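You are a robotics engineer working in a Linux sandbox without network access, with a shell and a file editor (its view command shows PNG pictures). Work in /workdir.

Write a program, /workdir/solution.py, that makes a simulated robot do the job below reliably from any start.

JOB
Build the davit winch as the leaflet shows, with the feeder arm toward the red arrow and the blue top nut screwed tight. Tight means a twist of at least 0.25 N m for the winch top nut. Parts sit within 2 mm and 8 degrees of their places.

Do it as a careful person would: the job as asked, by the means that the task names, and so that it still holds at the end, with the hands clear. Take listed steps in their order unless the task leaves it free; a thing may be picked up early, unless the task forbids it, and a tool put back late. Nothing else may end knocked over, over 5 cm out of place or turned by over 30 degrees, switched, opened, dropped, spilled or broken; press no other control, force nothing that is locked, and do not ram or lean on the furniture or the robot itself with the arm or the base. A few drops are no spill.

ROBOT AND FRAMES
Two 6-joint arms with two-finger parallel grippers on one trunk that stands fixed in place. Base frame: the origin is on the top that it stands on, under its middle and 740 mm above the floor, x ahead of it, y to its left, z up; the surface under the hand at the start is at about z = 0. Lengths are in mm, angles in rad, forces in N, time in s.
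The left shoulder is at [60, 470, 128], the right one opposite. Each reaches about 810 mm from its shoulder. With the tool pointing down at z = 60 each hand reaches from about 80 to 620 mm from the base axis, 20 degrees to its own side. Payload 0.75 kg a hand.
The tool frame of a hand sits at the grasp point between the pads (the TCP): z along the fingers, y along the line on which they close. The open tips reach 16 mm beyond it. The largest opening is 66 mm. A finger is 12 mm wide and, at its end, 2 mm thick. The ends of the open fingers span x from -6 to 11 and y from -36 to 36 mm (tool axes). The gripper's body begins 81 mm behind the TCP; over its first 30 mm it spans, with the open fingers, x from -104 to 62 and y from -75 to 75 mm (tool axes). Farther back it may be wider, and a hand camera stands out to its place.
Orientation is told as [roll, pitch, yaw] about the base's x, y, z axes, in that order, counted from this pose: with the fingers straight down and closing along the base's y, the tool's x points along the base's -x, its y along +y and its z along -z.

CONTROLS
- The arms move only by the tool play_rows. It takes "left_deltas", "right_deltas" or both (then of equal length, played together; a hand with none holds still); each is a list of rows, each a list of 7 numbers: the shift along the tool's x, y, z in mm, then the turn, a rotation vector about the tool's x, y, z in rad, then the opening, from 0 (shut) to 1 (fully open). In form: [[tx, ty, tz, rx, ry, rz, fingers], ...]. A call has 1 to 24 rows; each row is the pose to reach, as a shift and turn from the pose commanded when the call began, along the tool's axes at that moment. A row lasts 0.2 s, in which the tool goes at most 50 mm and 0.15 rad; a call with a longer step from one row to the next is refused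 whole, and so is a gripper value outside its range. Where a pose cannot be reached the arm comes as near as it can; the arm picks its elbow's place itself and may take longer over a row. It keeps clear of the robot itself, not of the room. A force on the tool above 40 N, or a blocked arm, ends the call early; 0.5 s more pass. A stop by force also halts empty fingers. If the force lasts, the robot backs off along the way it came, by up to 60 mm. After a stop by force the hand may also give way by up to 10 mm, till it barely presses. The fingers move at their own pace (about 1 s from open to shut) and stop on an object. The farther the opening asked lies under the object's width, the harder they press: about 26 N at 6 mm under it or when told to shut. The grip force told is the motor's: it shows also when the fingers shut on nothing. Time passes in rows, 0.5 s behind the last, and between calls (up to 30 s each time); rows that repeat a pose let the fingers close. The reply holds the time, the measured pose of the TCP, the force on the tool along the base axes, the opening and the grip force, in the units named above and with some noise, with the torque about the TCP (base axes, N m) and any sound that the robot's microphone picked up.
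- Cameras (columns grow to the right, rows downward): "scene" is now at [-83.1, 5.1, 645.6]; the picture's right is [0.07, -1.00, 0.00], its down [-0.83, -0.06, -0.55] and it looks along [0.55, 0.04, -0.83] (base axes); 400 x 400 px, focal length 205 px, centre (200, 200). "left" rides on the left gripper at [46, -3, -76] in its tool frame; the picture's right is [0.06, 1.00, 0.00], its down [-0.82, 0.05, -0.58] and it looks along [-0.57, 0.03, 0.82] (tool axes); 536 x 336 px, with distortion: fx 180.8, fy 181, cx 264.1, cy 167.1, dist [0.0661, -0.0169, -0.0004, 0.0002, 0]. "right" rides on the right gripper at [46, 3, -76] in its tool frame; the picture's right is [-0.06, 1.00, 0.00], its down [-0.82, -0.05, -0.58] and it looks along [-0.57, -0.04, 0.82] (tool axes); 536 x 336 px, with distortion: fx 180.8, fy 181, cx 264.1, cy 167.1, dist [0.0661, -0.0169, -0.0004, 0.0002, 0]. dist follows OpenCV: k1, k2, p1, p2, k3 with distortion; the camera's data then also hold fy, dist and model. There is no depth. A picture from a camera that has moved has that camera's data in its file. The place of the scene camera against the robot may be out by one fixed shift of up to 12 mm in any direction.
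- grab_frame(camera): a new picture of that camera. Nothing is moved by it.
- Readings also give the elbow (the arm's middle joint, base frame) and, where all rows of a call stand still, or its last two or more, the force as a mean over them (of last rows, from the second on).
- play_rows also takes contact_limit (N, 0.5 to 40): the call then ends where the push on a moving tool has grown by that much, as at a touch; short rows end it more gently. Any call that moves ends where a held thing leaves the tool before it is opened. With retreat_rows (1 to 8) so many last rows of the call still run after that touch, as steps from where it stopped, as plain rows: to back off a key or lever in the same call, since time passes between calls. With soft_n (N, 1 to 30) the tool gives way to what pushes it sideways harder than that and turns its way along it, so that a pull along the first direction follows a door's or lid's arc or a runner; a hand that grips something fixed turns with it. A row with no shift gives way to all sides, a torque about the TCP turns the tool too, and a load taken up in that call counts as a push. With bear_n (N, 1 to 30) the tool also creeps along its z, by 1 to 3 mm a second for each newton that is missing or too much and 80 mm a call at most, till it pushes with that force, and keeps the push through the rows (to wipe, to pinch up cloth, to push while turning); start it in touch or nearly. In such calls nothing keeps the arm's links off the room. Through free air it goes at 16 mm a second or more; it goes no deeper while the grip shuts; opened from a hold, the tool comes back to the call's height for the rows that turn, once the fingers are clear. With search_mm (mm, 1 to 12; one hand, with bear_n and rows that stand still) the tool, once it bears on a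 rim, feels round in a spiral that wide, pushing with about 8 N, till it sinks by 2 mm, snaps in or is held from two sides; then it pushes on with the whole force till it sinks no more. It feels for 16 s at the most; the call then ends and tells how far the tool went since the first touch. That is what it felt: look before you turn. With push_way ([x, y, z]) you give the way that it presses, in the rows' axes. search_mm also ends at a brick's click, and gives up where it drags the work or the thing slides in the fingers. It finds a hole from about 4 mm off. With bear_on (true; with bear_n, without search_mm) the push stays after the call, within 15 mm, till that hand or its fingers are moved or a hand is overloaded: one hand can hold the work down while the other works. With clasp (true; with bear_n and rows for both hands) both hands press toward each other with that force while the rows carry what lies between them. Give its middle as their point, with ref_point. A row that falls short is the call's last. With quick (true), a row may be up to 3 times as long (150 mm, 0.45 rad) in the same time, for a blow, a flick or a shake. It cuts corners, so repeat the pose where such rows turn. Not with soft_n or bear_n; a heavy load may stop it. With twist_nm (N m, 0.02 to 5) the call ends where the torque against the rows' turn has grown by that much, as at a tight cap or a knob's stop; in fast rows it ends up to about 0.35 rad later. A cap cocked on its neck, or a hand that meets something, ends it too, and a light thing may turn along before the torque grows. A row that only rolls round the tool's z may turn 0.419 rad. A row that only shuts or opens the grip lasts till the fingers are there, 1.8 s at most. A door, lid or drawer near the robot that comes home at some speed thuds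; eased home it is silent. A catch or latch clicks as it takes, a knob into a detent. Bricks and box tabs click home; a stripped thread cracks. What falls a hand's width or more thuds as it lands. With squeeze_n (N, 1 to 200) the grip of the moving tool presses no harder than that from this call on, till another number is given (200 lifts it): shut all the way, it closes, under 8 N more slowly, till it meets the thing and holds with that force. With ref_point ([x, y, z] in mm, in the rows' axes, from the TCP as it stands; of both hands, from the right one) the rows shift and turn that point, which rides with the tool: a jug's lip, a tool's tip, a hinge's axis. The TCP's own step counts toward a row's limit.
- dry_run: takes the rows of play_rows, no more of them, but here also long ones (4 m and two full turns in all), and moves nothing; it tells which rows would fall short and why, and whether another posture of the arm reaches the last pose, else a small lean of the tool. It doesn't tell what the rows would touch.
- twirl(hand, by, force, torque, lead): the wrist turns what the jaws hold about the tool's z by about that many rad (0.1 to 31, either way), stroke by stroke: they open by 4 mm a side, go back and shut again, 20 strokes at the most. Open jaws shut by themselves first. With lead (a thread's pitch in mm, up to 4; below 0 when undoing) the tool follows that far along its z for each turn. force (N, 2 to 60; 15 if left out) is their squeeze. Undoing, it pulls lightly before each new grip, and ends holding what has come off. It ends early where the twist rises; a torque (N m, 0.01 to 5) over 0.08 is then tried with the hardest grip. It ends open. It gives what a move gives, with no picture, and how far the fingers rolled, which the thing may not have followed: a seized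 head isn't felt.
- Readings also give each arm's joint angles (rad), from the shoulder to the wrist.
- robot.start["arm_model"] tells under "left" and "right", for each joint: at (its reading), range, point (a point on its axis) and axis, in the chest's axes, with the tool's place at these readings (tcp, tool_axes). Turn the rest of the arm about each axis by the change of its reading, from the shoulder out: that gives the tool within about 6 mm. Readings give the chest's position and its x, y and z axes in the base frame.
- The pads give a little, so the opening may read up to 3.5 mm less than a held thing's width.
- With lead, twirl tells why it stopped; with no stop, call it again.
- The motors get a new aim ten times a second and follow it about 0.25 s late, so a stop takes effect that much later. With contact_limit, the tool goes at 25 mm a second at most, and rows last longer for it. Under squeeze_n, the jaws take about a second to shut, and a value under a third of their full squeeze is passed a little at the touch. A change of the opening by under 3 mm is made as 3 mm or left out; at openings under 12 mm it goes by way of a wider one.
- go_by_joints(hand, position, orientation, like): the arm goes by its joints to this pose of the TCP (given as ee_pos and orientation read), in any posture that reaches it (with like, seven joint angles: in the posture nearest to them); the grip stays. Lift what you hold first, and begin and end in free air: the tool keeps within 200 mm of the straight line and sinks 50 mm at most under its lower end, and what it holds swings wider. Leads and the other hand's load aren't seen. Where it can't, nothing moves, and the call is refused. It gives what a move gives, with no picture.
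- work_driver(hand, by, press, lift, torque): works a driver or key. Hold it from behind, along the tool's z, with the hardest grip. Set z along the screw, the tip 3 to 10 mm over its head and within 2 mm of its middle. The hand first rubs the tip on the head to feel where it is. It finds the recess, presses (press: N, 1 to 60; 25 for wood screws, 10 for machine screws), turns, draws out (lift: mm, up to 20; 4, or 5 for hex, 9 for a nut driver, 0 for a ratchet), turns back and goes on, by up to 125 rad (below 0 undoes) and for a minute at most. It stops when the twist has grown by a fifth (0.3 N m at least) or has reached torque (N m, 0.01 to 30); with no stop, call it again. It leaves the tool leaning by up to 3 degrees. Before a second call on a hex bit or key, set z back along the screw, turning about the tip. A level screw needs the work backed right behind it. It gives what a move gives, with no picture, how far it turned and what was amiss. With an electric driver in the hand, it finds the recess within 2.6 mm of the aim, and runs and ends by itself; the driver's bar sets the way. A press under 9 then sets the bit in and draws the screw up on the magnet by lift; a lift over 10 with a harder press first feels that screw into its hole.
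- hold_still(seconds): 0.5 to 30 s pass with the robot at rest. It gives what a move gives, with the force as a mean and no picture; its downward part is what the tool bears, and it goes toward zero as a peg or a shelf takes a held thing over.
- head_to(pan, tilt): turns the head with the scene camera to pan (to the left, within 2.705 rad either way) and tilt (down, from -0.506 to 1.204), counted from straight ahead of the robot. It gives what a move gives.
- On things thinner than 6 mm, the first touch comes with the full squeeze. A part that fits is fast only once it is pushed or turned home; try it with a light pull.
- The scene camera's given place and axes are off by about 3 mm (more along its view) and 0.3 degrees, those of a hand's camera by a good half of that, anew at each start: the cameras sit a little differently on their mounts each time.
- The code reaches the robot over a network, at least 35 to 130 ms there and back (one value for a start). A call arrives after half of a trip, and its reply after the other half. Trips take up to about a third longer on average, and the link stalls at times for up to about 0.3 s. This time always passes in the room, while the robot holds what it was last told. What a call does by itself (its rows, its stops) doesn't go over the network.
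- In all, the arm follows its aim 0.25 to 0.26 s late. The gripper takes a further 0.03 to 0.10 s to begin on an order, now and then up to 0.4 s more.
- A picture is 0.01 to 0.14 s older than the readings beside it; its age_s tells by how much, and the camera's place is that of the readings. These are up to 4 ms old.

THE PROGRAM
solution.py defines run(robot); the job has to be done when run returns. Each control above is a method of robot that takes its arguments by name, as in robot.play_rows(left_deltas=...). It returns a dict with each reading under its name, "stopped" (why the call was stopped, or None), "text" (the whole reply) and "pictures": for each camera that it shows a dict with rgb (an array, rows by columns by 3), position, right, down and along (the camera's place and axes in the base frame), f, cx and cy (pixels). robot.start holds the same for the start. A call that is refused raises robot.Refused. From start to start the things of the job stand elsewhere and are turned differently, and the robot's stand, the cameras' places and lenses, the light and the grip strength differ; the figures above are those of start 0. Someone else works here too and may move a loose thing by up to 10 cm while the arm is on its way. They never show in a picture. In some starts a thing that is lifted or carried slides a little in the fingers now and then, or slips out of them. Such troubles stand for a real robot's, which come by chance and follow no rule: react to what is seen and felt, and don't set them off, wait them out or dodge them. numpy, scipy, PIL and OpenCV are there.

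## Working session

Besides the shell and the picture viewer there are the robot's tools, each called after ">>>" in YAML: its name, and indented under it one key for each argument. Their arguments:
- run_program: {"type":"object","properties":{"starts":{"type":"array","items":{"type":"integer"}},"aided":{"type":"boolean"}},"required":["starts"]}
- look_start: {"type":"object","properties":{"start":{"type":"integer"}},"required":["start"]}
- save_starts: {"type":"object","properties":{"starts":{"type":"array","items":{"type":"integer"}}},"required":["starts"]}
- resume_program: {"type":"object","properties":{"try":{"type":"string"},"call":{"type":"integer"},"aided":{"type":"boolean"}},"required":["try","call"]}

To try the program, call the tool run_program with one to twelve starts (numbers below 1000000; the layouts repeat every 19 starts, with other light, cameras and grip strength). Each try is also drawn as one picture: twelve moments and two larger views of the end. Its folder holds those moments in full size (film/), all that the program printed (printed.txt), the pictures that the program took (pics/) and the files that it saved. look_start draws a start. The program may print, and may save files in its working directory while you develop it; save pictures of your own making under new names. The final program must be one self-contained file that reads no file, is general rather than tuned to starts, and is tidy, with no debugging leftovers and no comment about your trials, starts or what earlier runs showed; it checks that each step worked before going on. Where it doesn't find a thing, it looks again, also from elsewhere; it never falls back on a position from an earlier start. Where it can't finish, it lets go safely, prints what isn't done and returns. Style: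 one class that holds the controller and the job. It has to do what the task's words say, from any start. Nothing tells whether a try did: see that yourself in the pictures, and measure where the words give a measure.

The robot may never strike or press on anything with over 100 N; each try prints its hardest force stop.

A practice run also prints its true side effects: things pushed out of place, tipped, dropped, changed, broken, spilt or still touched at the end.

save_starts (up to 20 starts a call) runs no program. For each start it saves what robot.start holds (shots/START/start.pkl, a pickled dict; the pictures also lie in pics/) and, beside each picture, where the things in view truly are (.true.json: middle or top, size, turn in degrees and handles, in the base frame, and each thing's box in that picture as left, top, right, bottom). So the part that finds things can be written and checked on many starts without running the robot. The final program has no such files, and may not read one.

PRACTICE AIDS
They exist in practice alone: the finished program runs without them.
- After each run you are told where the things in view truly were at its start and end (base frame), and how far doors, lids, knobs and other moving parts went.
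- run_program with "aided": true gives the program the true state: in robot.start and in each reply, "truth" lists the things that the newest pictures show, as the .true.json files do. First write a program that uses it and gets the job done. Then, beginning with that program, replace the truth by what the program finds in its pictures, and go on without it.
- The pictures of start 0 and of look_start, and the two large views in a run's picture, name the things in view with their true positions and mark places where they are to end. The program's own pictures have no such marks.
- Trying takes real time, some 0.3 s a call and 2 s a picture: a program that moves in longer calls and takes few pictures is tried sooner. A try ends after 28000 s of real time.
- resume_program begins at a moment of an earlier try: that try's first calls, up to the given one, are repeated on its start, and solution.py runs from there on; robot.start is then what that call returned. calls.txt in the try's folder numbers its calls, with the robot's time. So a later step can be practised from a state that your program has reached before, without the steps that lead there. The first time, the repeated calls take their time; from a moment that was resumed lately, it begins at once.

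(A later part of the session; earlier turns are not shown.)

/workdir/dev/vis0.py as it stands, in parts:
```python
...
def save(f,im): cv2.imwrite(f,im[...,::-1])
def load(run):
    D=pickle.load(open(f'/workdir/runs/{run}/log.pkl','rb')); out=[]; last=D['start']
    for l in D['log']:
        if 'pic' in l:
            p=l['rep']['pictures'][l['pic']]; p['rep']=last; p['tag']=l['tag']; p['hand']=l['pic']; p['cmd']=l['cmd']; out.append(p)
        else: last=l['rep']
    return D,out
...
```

View /workdir/start0/pics/000_scene.png

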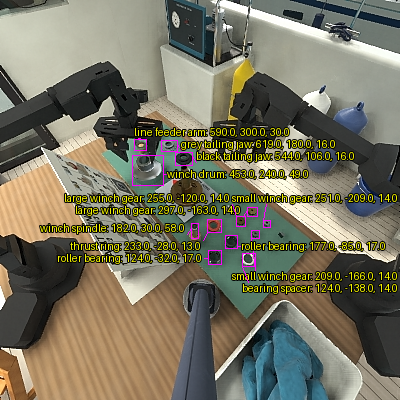

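```bash
cd /workdir; ls runs/004_start9/pics runs/005_start9/pics runs/008_start3/pics runs/007_start4/pics; cat solution.py; cat dev/poses1.py; cat dev/mont.py
```

```text
runs/004_start9/pics:
000_left.json
000_left.png
000_right.json
000_right.png
000_scene.json
000_scene.png
006_left.json
006_left.png
008_left.json
008_left.png
011_left.json
011_left.png
013_left.json
013_left.png
015_left.json
015_left.png
017_left.json
017_left.png
020_left.json
020_left.png
022_left.json
022_left.png
024_left.json
024_left.png
026_left.json
026_left.png
029_left.json
029_left.png
031_left.json
031_left.png

runs/005_start9/pics:
000_left.json
000_left.png
000_right.json
000_right.png
000_scene.json
000_scene.png
005_right.json
005_right.png
007_right.json
007_right.png
010_right.json
010_right.png
012_right.json
012_right.png
014_right.json
014_right.png
016_right.json
016_right.png
019_right.json
019_right.png
023_right.json
023_right.png
025_right.json
025_right.png
028_right.json
028_right.png
030_right.json
030_right.png
032_right.json
032_right.png
034_right.json
034_right.png
037_right.json
037_right.png
039_right.json
039_right.png
041_right.json
041_right.png

runs/007_start4/pics:
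000_left.json
000_left.png
000_right.json
000_right.png
000_scene.json
000_scene.png
006_left.json
006_left.png
008_left.json
008_left.png
011_left.json
011_left.png
013_left.json
013_left.png
015_left.json
015_left.png
019_left.json
019_left.png
021_left.json
021_left.png
023_left.json
023_left.png
027_left.json
027_left.png
029_left.json
029_left.png
031_left.json
031_left.png
035_left.json
035_left.png
037_left.json
037_left.png
039_left.json
039_left.png
043_left.json
043_left.png
045_left.json
045_left.png
047_left.json
047_left.png
051_left.json
051_left.png
053_left.json
053_left.png
055_left.json
055_left.png
059_left.json
059_left.png
061_left.json
061_left.png
063_left.json
063_left.png
067_left.json
067_left.png
069_left.json
069_left.png
072_left.json
072_left.png
075_left.json
075_left.png
078_left.json
078_left.png
080_left.json
080_left.png
083_left.json
083_left.png
086_left.json
086_left.png
088_left.json
088_left.png
091_left.json
091_left.png
094_left.json
094_left.png
096_left.json
096_left.png
109_left.json
109_left.png
124_left.json
124_left.png
140_left.json
140_left.png
154_left.json
154_left.png
170_left.json
170_left.png
184_left.json
184_left.png
199_left.json
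199_left.png
214_left.json
214_left.png
229_left.json
229_left.png
243_left.json
243_left.png
258_left.json
258_left.png
272_left.json
272_left.png

runs/008_start3/pics:
000_left.json
000_left.png
000_right.json
000_right.png
000_scene.json
000_scene.png
003_scene.json
003_scene.png
005_left.json
005_left.png
007_left.json
007_left.png
010_left.json
010_left.png
012_left.json
012_left.png
014_left.json
014_left.png
016_left.json
016_left.png
019_left.json
019_left.png
021_left.json
021_left.png
023_left.json
023_left.png
025_left.json
025_left.png
028_left.json
028_left.png
030_left.json
030_left.png
032_left.json
032_left.png
035_left.json
035_left.png
037_left.json
037_left.png
039_left.json
039_left.png
042_left.json
042_left.png
044_left.json
044_left.png
047_right.json
047_right.png
050_right.json
050_right.png
052_right.json
052_right.png
056_right.json
056_right.png
058_right.json
058_right.png
061_right.json
061_right.png
063_right.json
063_right.png
065_right.json
065_right.png
068_right.json
068_right.png
070_right.json
070_right.png
072_right.json
072_right.png
074_right.json
074_right.png
077_right.json
077_right.png
079_right.json
079_right.png
081_right.json
081_right.png
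import sys; sys.path.insert(0,'/workdir/dev')
import numpy as np, cv2, math, os, pickle
from kin import *
def Rz(a): return rotv([0,0,a])
def ori(yaw,tilt): return Rz(np.radians(yaw))@rpy(0,-np.radians(tilt),0)
IDX=[0,1,3,4,5,6]
class B:
    def __init__(s,robot):
        s.r=robot; s.last=robot.start
        s.cmd={h:s.pose(h) for h in('left','right')}
        s.g={h:min(1,s.last[h+'_finger_gap']/66) for h in('left','right')}
        s.log=[]; s.arm={h:Arm(robot.start['arm_model'][h]) for h in('left','right')}
        s.tag=''
    def pose(s,h):
        return np.array(s.last[h+'_ee_pos'],float), rpy(*s.last[h+'_orientation'])
    def q(s,h): return np.array(s.last[h+'_joint angles'])[IDX]
    def keep(s,rep):
        s.last=rep; return rep
    def note(s,**kw):
        s.log.append(dict(rep=s.last,cmd=dict(s.cmd),tag=s.tag,**kw))
    def sync(s,h,p,R):
        e=Rot.from_matrix(R@R0).as_euler('xyz')
        s.keep(s.r.go_by_joints(hand=h,position=list(map(float,p)),orientation=list(map(float,e))))
        s.cmd[h]=(np.array(p,float),R); s.note()
    def rows(s,h,poses,g=None,**kw):
        p0,Rc=s.cmd[h]
        if g is None:g=s.g[h]
        rows=[list(map(float,[*(Rc.T@(p-p0)),*Rot.from_matrix(Rc.T@R).as_rotvec(),g])) for p,R in poses]
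        rep=s.keep(s.r.play_rows(**{h+'_deltas':rows},**kw))
        s.cmd[h]=poses[-1]; s.g[h]=g
        if rep['stopped']:
            print('STOP',rep['stopped']); s.cmd[h]=s.pose(h)
        if 'short' in rep['text']: print('SHORT',rep['text'].split('\n')[-1])
        s.note(); return rep
    def move(s,h,p,R=None,g=None,v=40,w=0.13,hold=0,**kw):
        p0,Rc=s.cmd[h]
        if R is None:R=Rc
        p=np.array(p,float); rv=Rot.from_matrix(Rc.T@R).as_rotvec()
        n=max(1,int(math.ceil(max(np.linalg.norm(p-p0)/v,np.linalg.norm(rv)/w))))
        poses=[(p0+(p-p0)*k/n,Rc@rotv(rv*k/n)) for k in list(range(1,n+1))+[n]*hold]
        for i in range(0,len(poses),24):
            rep=s.rows(h,poses[i:i+24],g,**kw)
            if rep['stopped']: break
        return rep
    def pic(s,c):
        s.keep(s.r.grab_frame(camera=c)); s.note(pic=c); return s.last['pictures'][c]
    def save(s):
        pickle.dump(dict(start=s.r.start,log=s.log),open('log.pkl','wb'))
LEFT=[([340,110,235],-45,10),([330,110,205],-45,0),([440,130,200],-35,15),([560,200,170],-30,25),
([520,124,110],-37,30),([535,112,50],-37,45),([600,190,60],-28,45),([665,245,55],-20,45),([600,280,130],-20,25),([585,302,80],-20,20),
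([560,330,80],-60,40),([470,260,160],-30,10),([420,230,170],-30,30),([380,130,210],-45,10),([230,70,190],-80,15),([195,55,140],-75,40),([300,60,220],-45,10),([340,70,205],-45,0)]
RIGHT=[([250,-170,290],45,55),([250,-170,230],45,55),([210,-170,170],60,10),([260,-120,150],45,15),([300,-20,200],55,35),([205,-255,70],45,0),([204,-256,45],33,40),([251,-209,50],45,0),([297,-163,50],45,20),([330,-128,65],45,35),([233,-28,55],60,30),([177,-85,55],60,30),([124,-138,55],60,0),([330,-350,200],20,0)]
import time
def run(robot):
    b=B(robot); t0=time.time(); print('wall start',time.strftime('%H:%M:%S'))
    try: job(b)
    finally: b.save(); print('wall end',time.strftime('%H:%M:%S'),time.time()-t0)
def job(b):
    b.move('right',[330,-350,230],rpy(0,0,0.3))
    b.sync('left',[420,400,270],ori(-20,0)); b.pic('scene')
    for p,y,t in LEFT:
        b.move('left',p,ori(y,t),hold=1); b.pic('left')
    b.sync('right',[300,-250,230],ori(40,20))
    for i,(p,y,t) in enumerate(RIGHT):
        b.move('right',p,ori(y,t),hold=1); b.pic('right')
        if i==1:
            b.move('left',[340,70,205],ori(45,0),hold=1); b.pic('right'); b.move('left',[420,400,270],ori(-20,0))
LEFT=[([340,110,235],-45,10),([330,110,205],-45,0),([440,130,200],-35,15),([560,200,170],-30,25),
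([520,124,110],-37,30),([535,112,50],-37,45),([600,190,60],-28,45),([665,245,55],-20,45),([600,280,130],-20,25),([585,302,80],-20,20),
([560,330,80],-60,40),([470,260,160],-30,10),([420,230,170],-30,30),([380,130,210],-45,10),([230,70,190],-80,15),([195,55,140],-75,40),([300,60,220],-45,10),([340,70,205],-45,0)]
RIGHT=[([250,-170,290],45,55),([250,-170,230],45,55),([210,-170,170],60,10),([260,-120,150],45,15),([300,-20,200],55,35),([205,-255,70],45,0),([204,-256,45],33,40),([251,-209,50],45,0),([297,-163,50],45,20),([330,-128,65],45,35),([233,-28,55],60,30),([177,-85,55],60,30),([124,-138,55],60,0),([330,-350,200],20,0)]
import sys,glob
from PIL import Image, ImageDraw
# usage: mont.py out cols scale rot files...
out,cols,sc,rot=sys.argv[1],int(sys.argv[2]),float(sys.argv[3]),int(sys.argv[4])
ims=[]
for f in sys.argv[5:]:
    im=Image.open(f).convert('RGB').rotate(rot,expand=True)
    im=im.resize((int(im.width*sc),int(im.height*sc)),Image.LANCZOS)
    ImageDraw.Draw(im).text((3,3),f.split('/')[-1],fill=(255,255,0)); ims.append(im)
w=max(i.width for i in ims);h=max(i.height for i in ims)
W=Image.new('RGB',(w*cols,h*((len(ims)+cols-1)//cols)))
for i,im in enumerate(ims): W.paste(im,(i%cols*w,i//cols*h))
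W.save(out)
```

```bash
cd /workdir; python3 dev/mont.py /tmp/m1.png 3 1.0 0 runs/008_start3/pics/0{05,07,10,12,14,16,19,21,23,25,28,30}_left.png; python3 dev/mont.py /tmp/m2.png 3 1.0 0 runs/008_start3/pics/0{47,52,56,58,63,65,68,70,72,74,77,79}_right.png
```

```text
(no output)
```

View /tmp/m1.png

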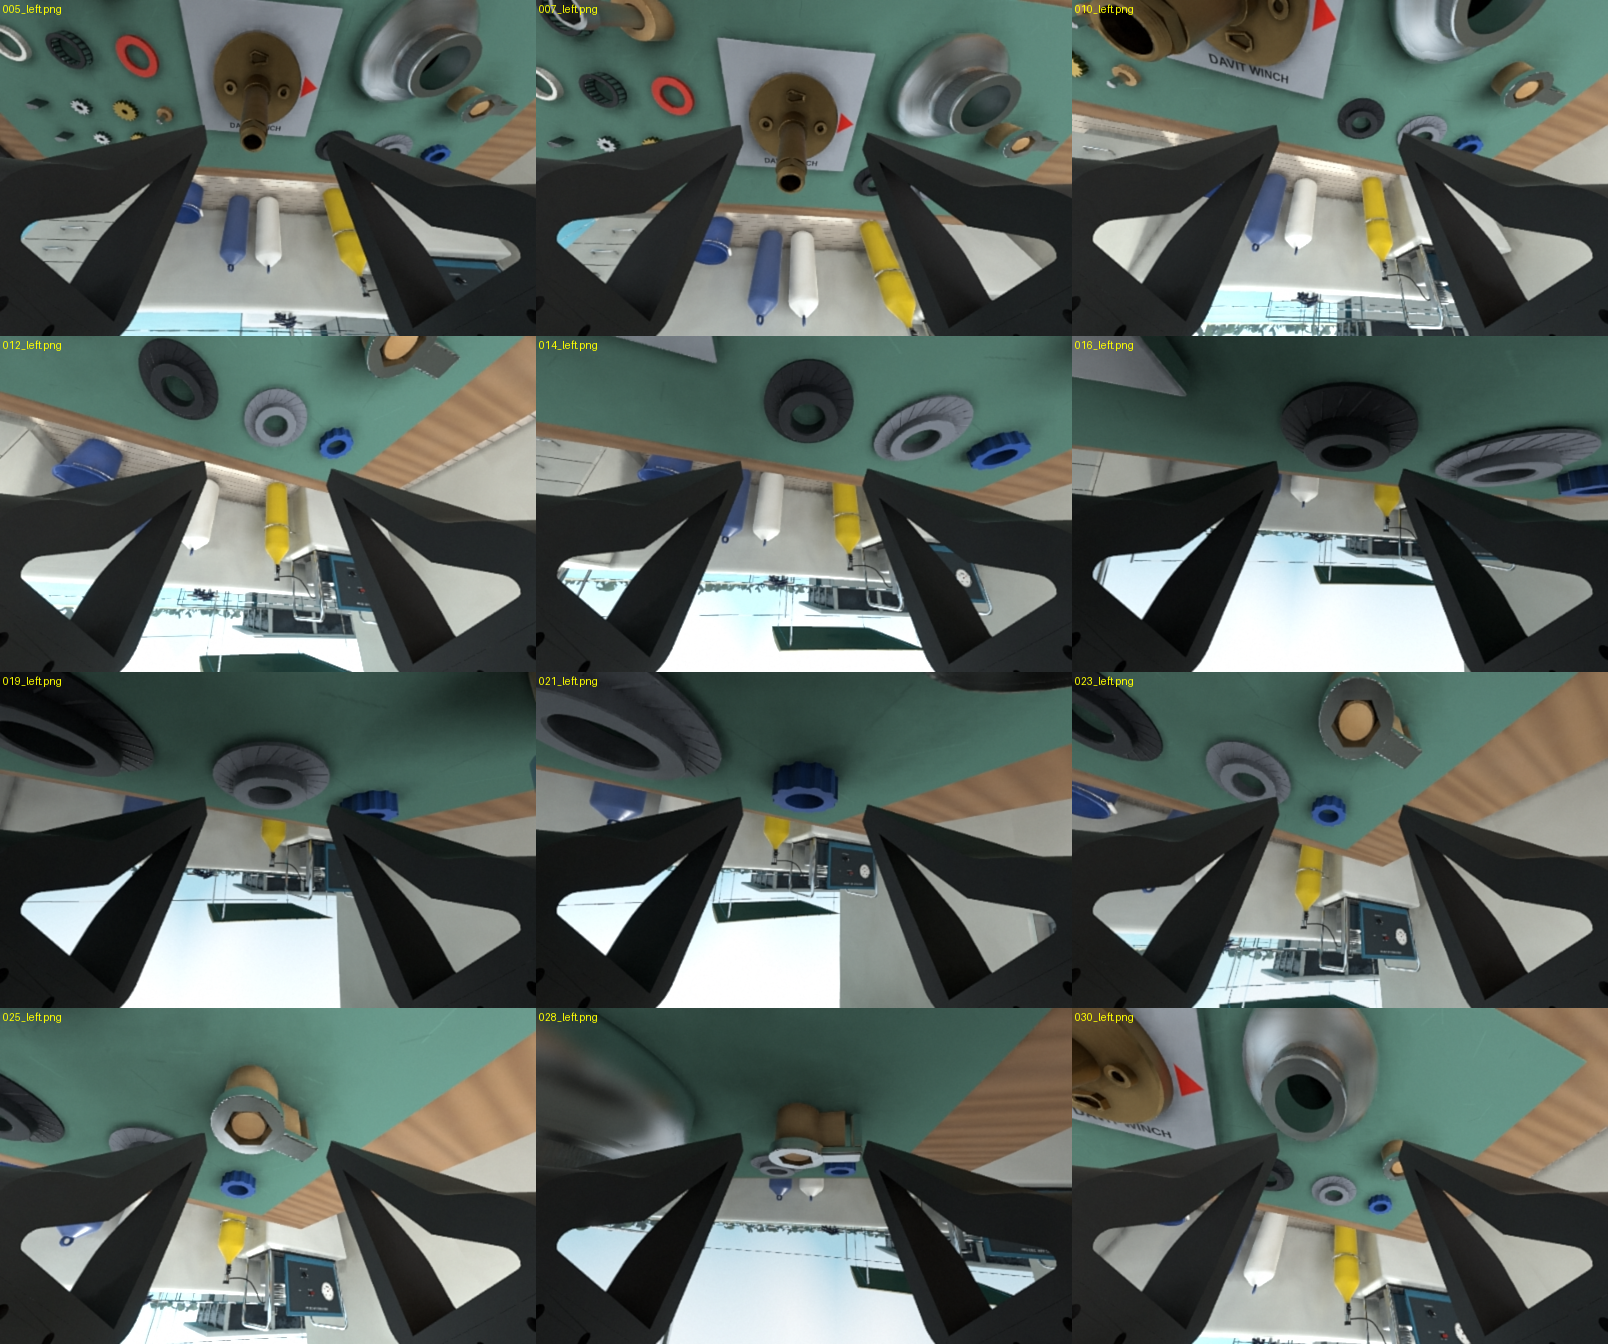

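View /tmp/m2.png

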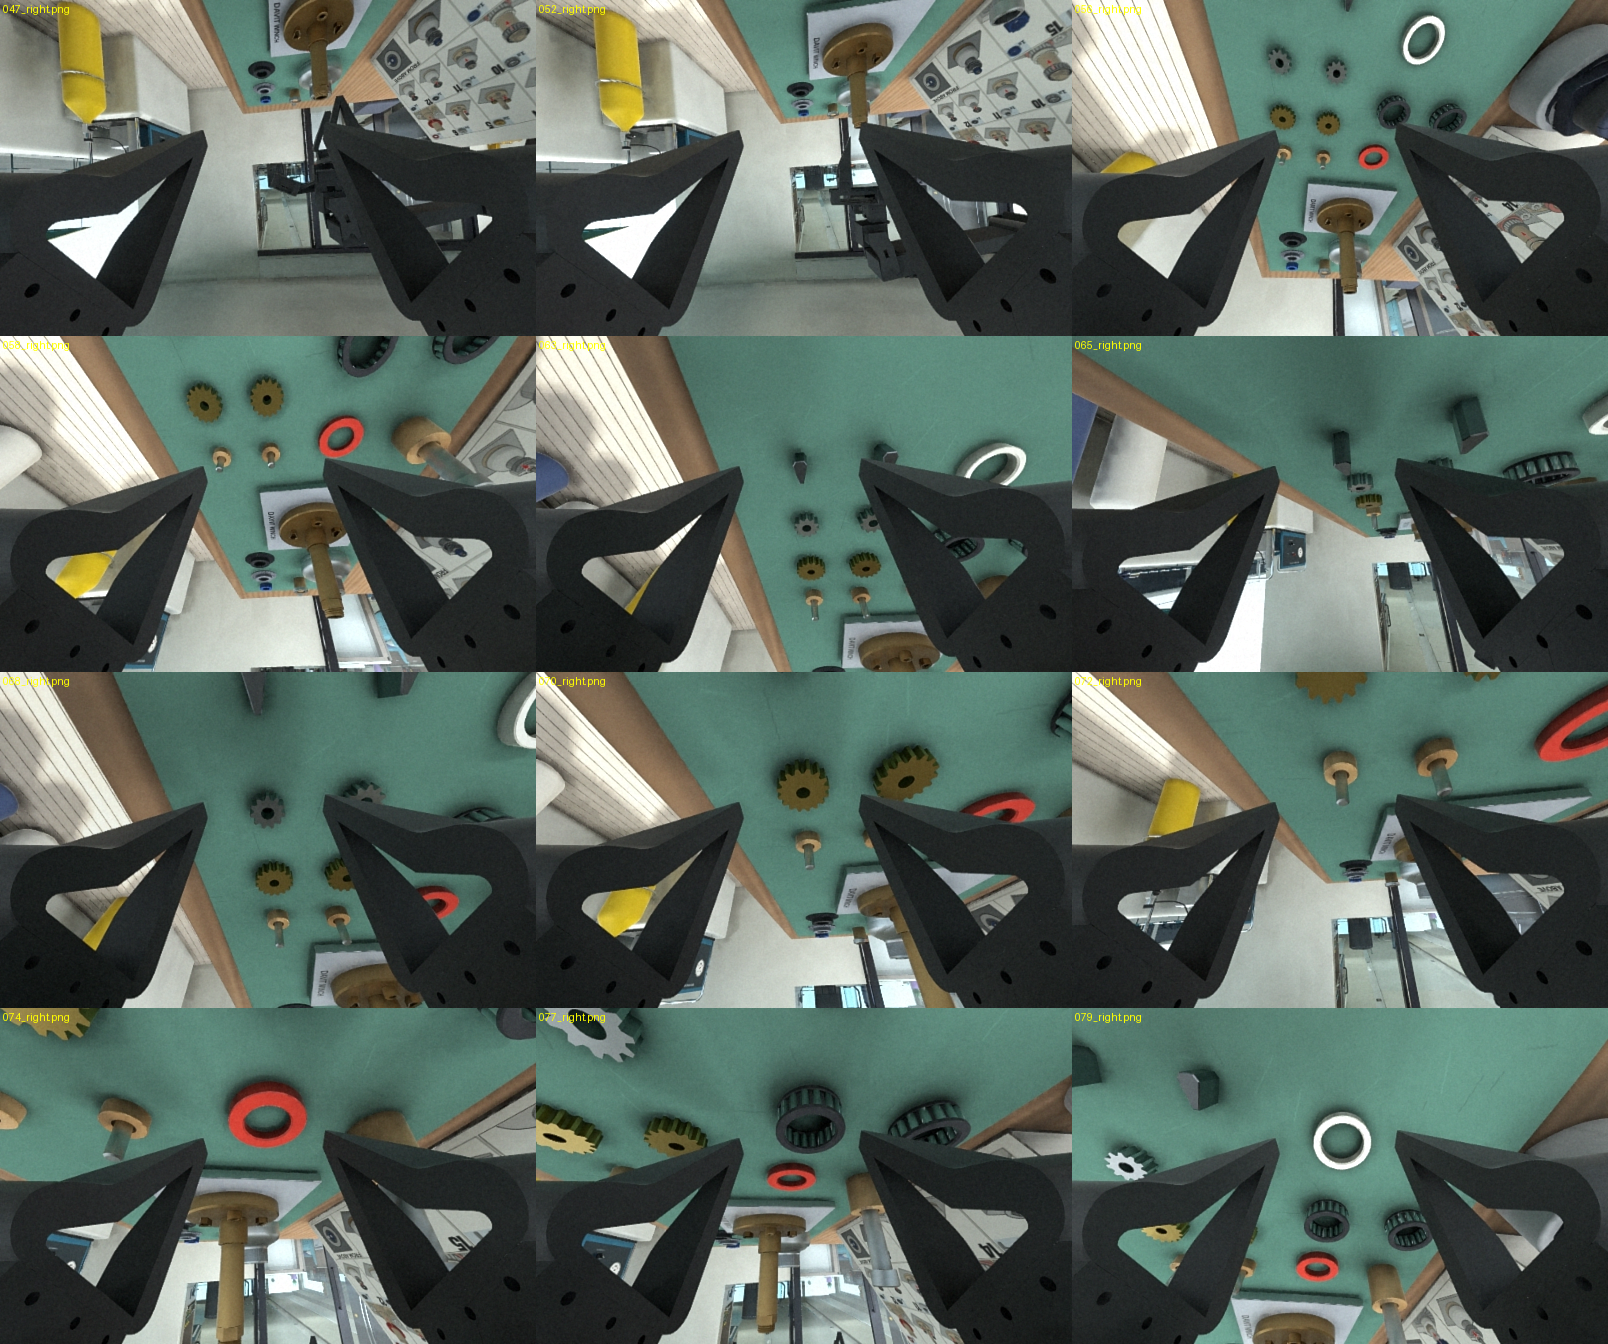

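```bash
cd /workdir; cat > dev/crop.py <<'E'
import sys
from PIL import Image, ImageDraw
import numpy as np
# crop.py out cols size spec...  spec=file:cx:cy:half[:gamma]
out,cols,S=sys.argv[1],int(sys.argv[2]),int(sys.argv[3]); ims=[]
for s in sys.argv[4:]:
    a=s.split(':'); f=a[0]; cx,cy,h=map(int,a[1:4]); g=float(a[4]) if len(a)>4 else 1
    im=Image.open(f).convert('RGB').crop((cx-h,cy-h,cx+h,cy+h))
    im=Image.fromarray((255*(np.asarray(im)/255.)**g).astype(np.uint8)).resize((S,S),Image.BICUBIC).rotate(180)
    ImageDraw.Draw(im).text((3,3),f.split('/')[-1],fill=(255,255,0)); ims.append(im)
W=Image.new('RGB',(S*cols,S*((len(ims)+cols-1)//cols)))
for i,im in enumerate(ims): W.paste(im,(i%cols*S,i//cols*S))
W.save(out)
E
P=runs/008_start3/pics; python3 dev/crop.py /tmp/m1.png 4 390 $P/023_left.png:290:50:65 $P/025_left.png:262:105:65 $P/028_left.png:278:130:60:0.7 $P/016_left.png:276:90:75:0.5 $P/019_left.png:272:100:65:0.8 $P/021_left.png:268:112:45:0.7 $P/030_left.png:238:65:80 $P/032_left.png:260:90:100 $P/035_left.png:260:90:100 $P/037_left.png:260:110:110 $P/039_left.png:260:110:110 $P/077_right.png:275:112:45:0.6
```

```text
(no output)
```

View /tmp/m1.png

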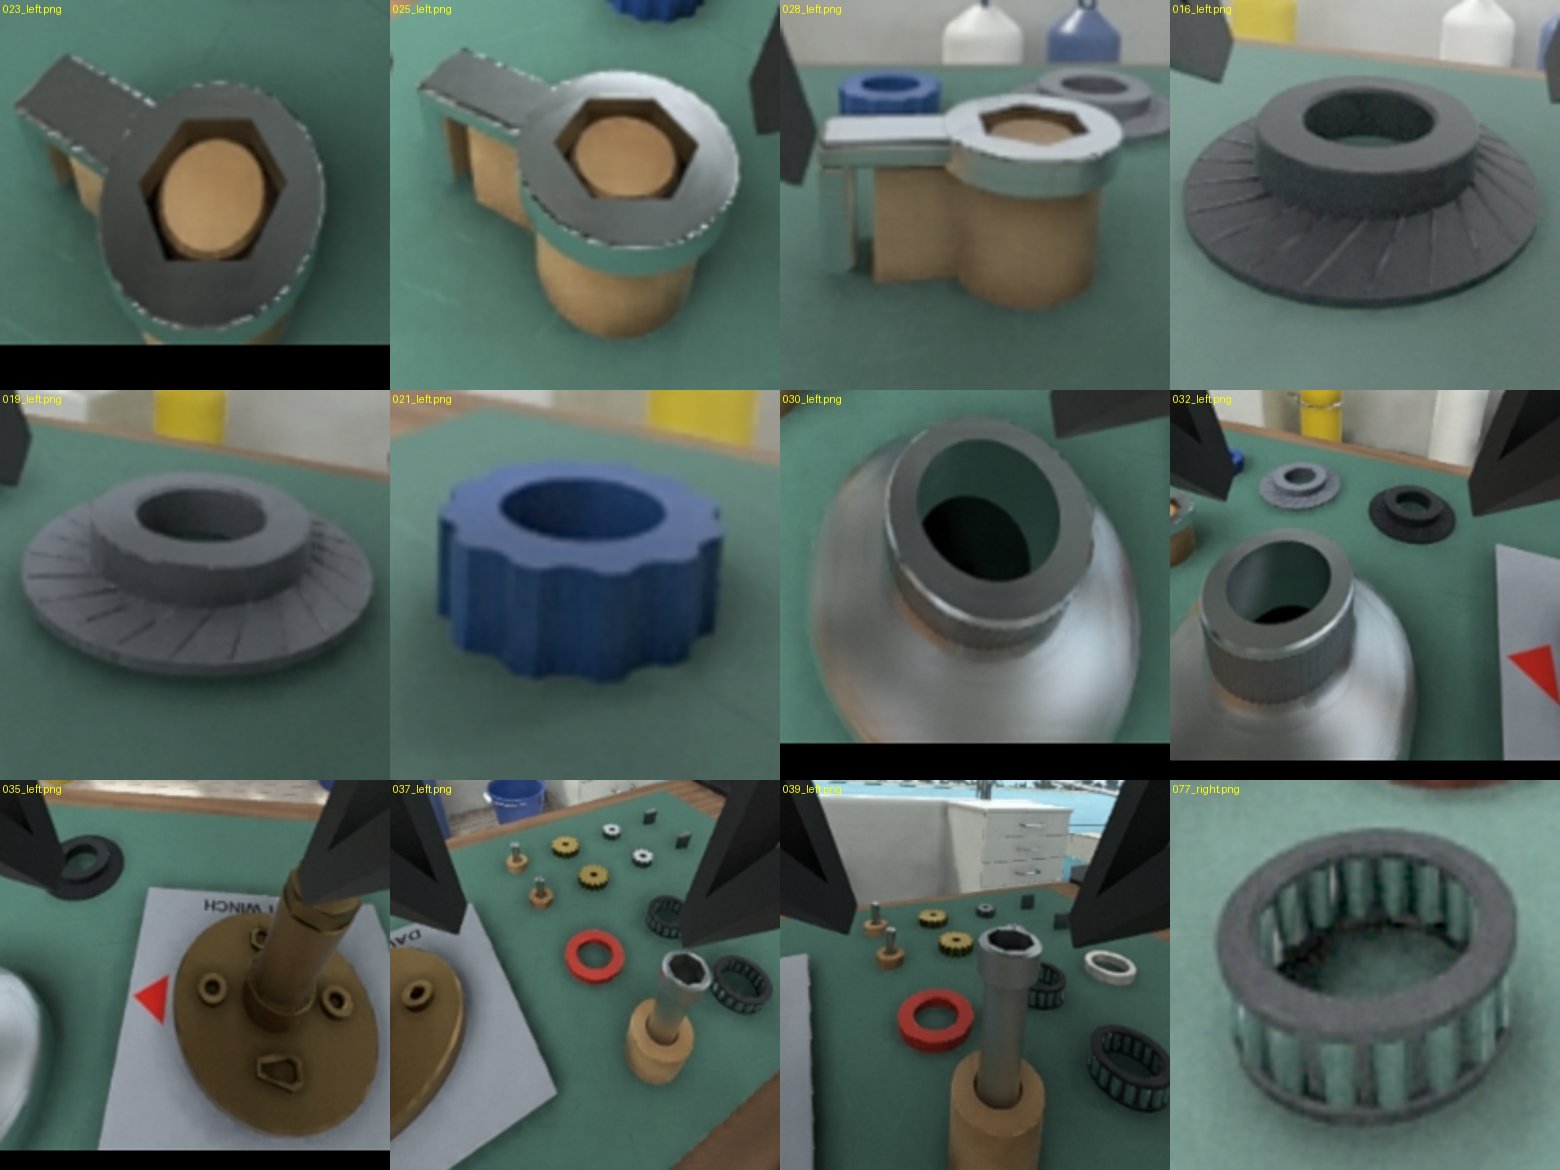

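```bash
cd /workdir; python3 dev/mont.py /tmp/m1.png 3 1.0 180 runs/004_start9/pics/0{06,08,11,13,15,17,20,22,24,26,29,31}_left.png
```

```text
(no output)
```

View /tmp/m1.png

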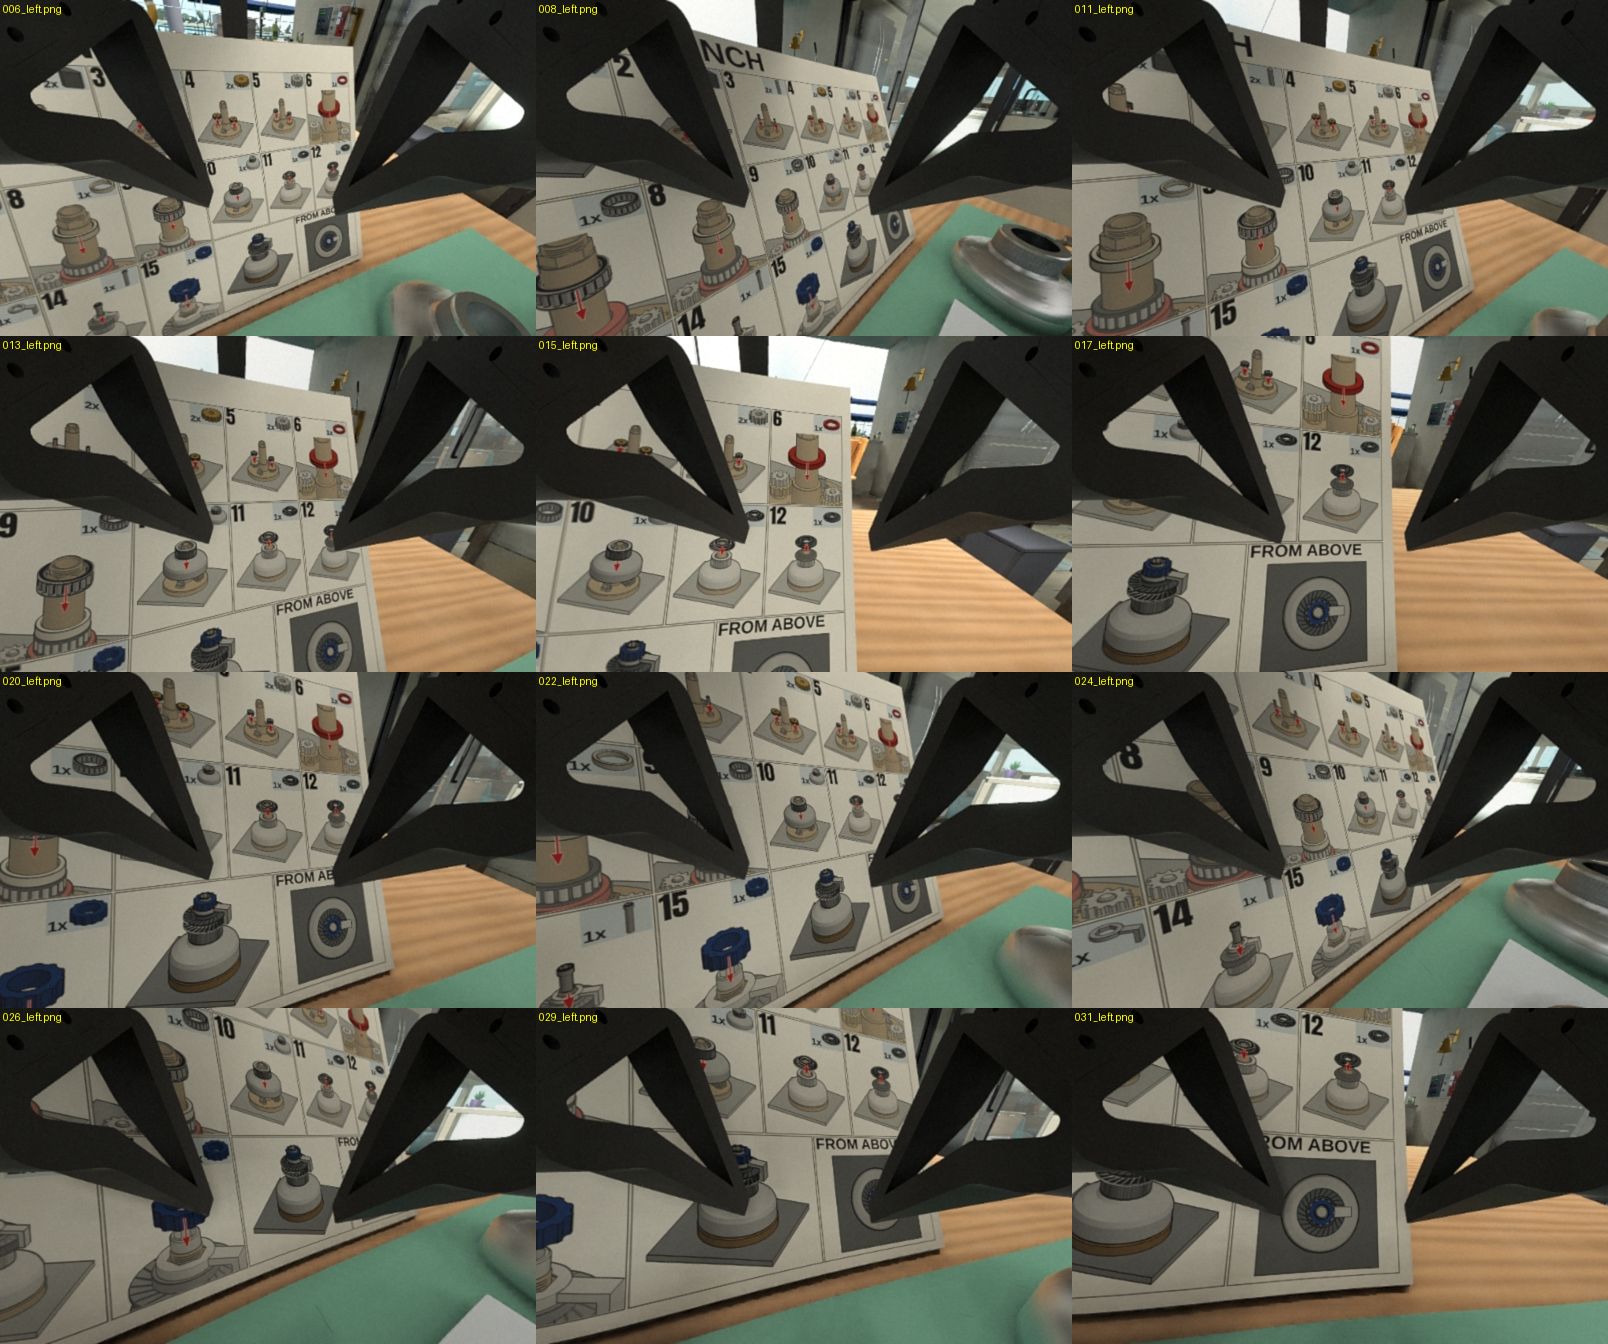

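```bash
cd /workdir; P=runs/004_start9/pics; python3 dev/crop.py /tmp/m1.png 4 390 $P/029_left.png:275:315:22:0.7 $P/029_left.png:185:310:22:0.7 $P/029_left.png:266:262:30:0.8 $P/029_left.png:193:268:30:0.8 $P/017_left.png:450:85:45:0.7 $P/017_left.png:290:95:50:0.7 $P/026_left.png:348:95:65:0.7 $P/020_left.png:330:85:45:0.7
```

```text
(no output)
```

View /tmp/m1.png

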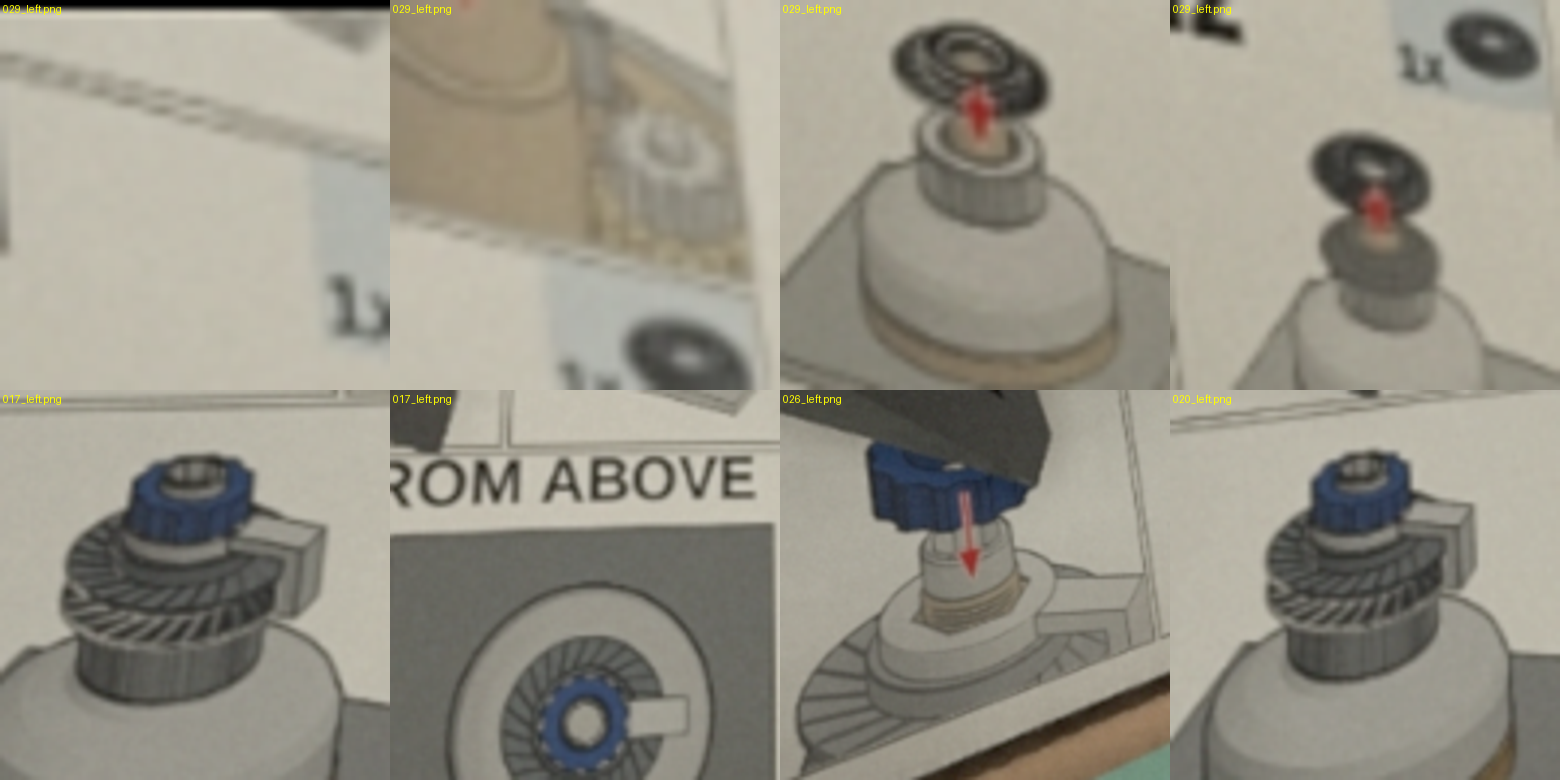

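```bash
cd /workdir; cat > /tmp/a.py <<'E'
import sys; sys.path[:0]=['/workdir/dev','/workdir/src']
from vis0 import *
for run in ['007_start4','006_start4','005_start9']:
    try:
        D,P=load(run); print(run,[(i,round(p['rep'][p['hand']+'_finger_gap'],1)) for i,p in enumerate(P) if p['hand']!='scene' and p['rep'][p['hand']+'_finger_gap']<65])
    except Exception as e: print(run,e)
E
python3 /tmp/a.py; python3 dev/crop.py /tmp/m1.png 2 780 runs/008_start3/pics/019_left.png:150:200:100:0.5 runs/008_start3/pics/019_left.png:390:205:100:0.5
```

```text
007_start4 [(0, 49.9), (1, 33.1), (2, 16.0), (3, 0.0)]
006_start4 [Errno 2] No such file or directory: '/workdir/runs/006_start4/log.pkl'
005_start9 [Errno 2] No such file or directory: '/workdir/runs/005_start9/log.pkl'
```

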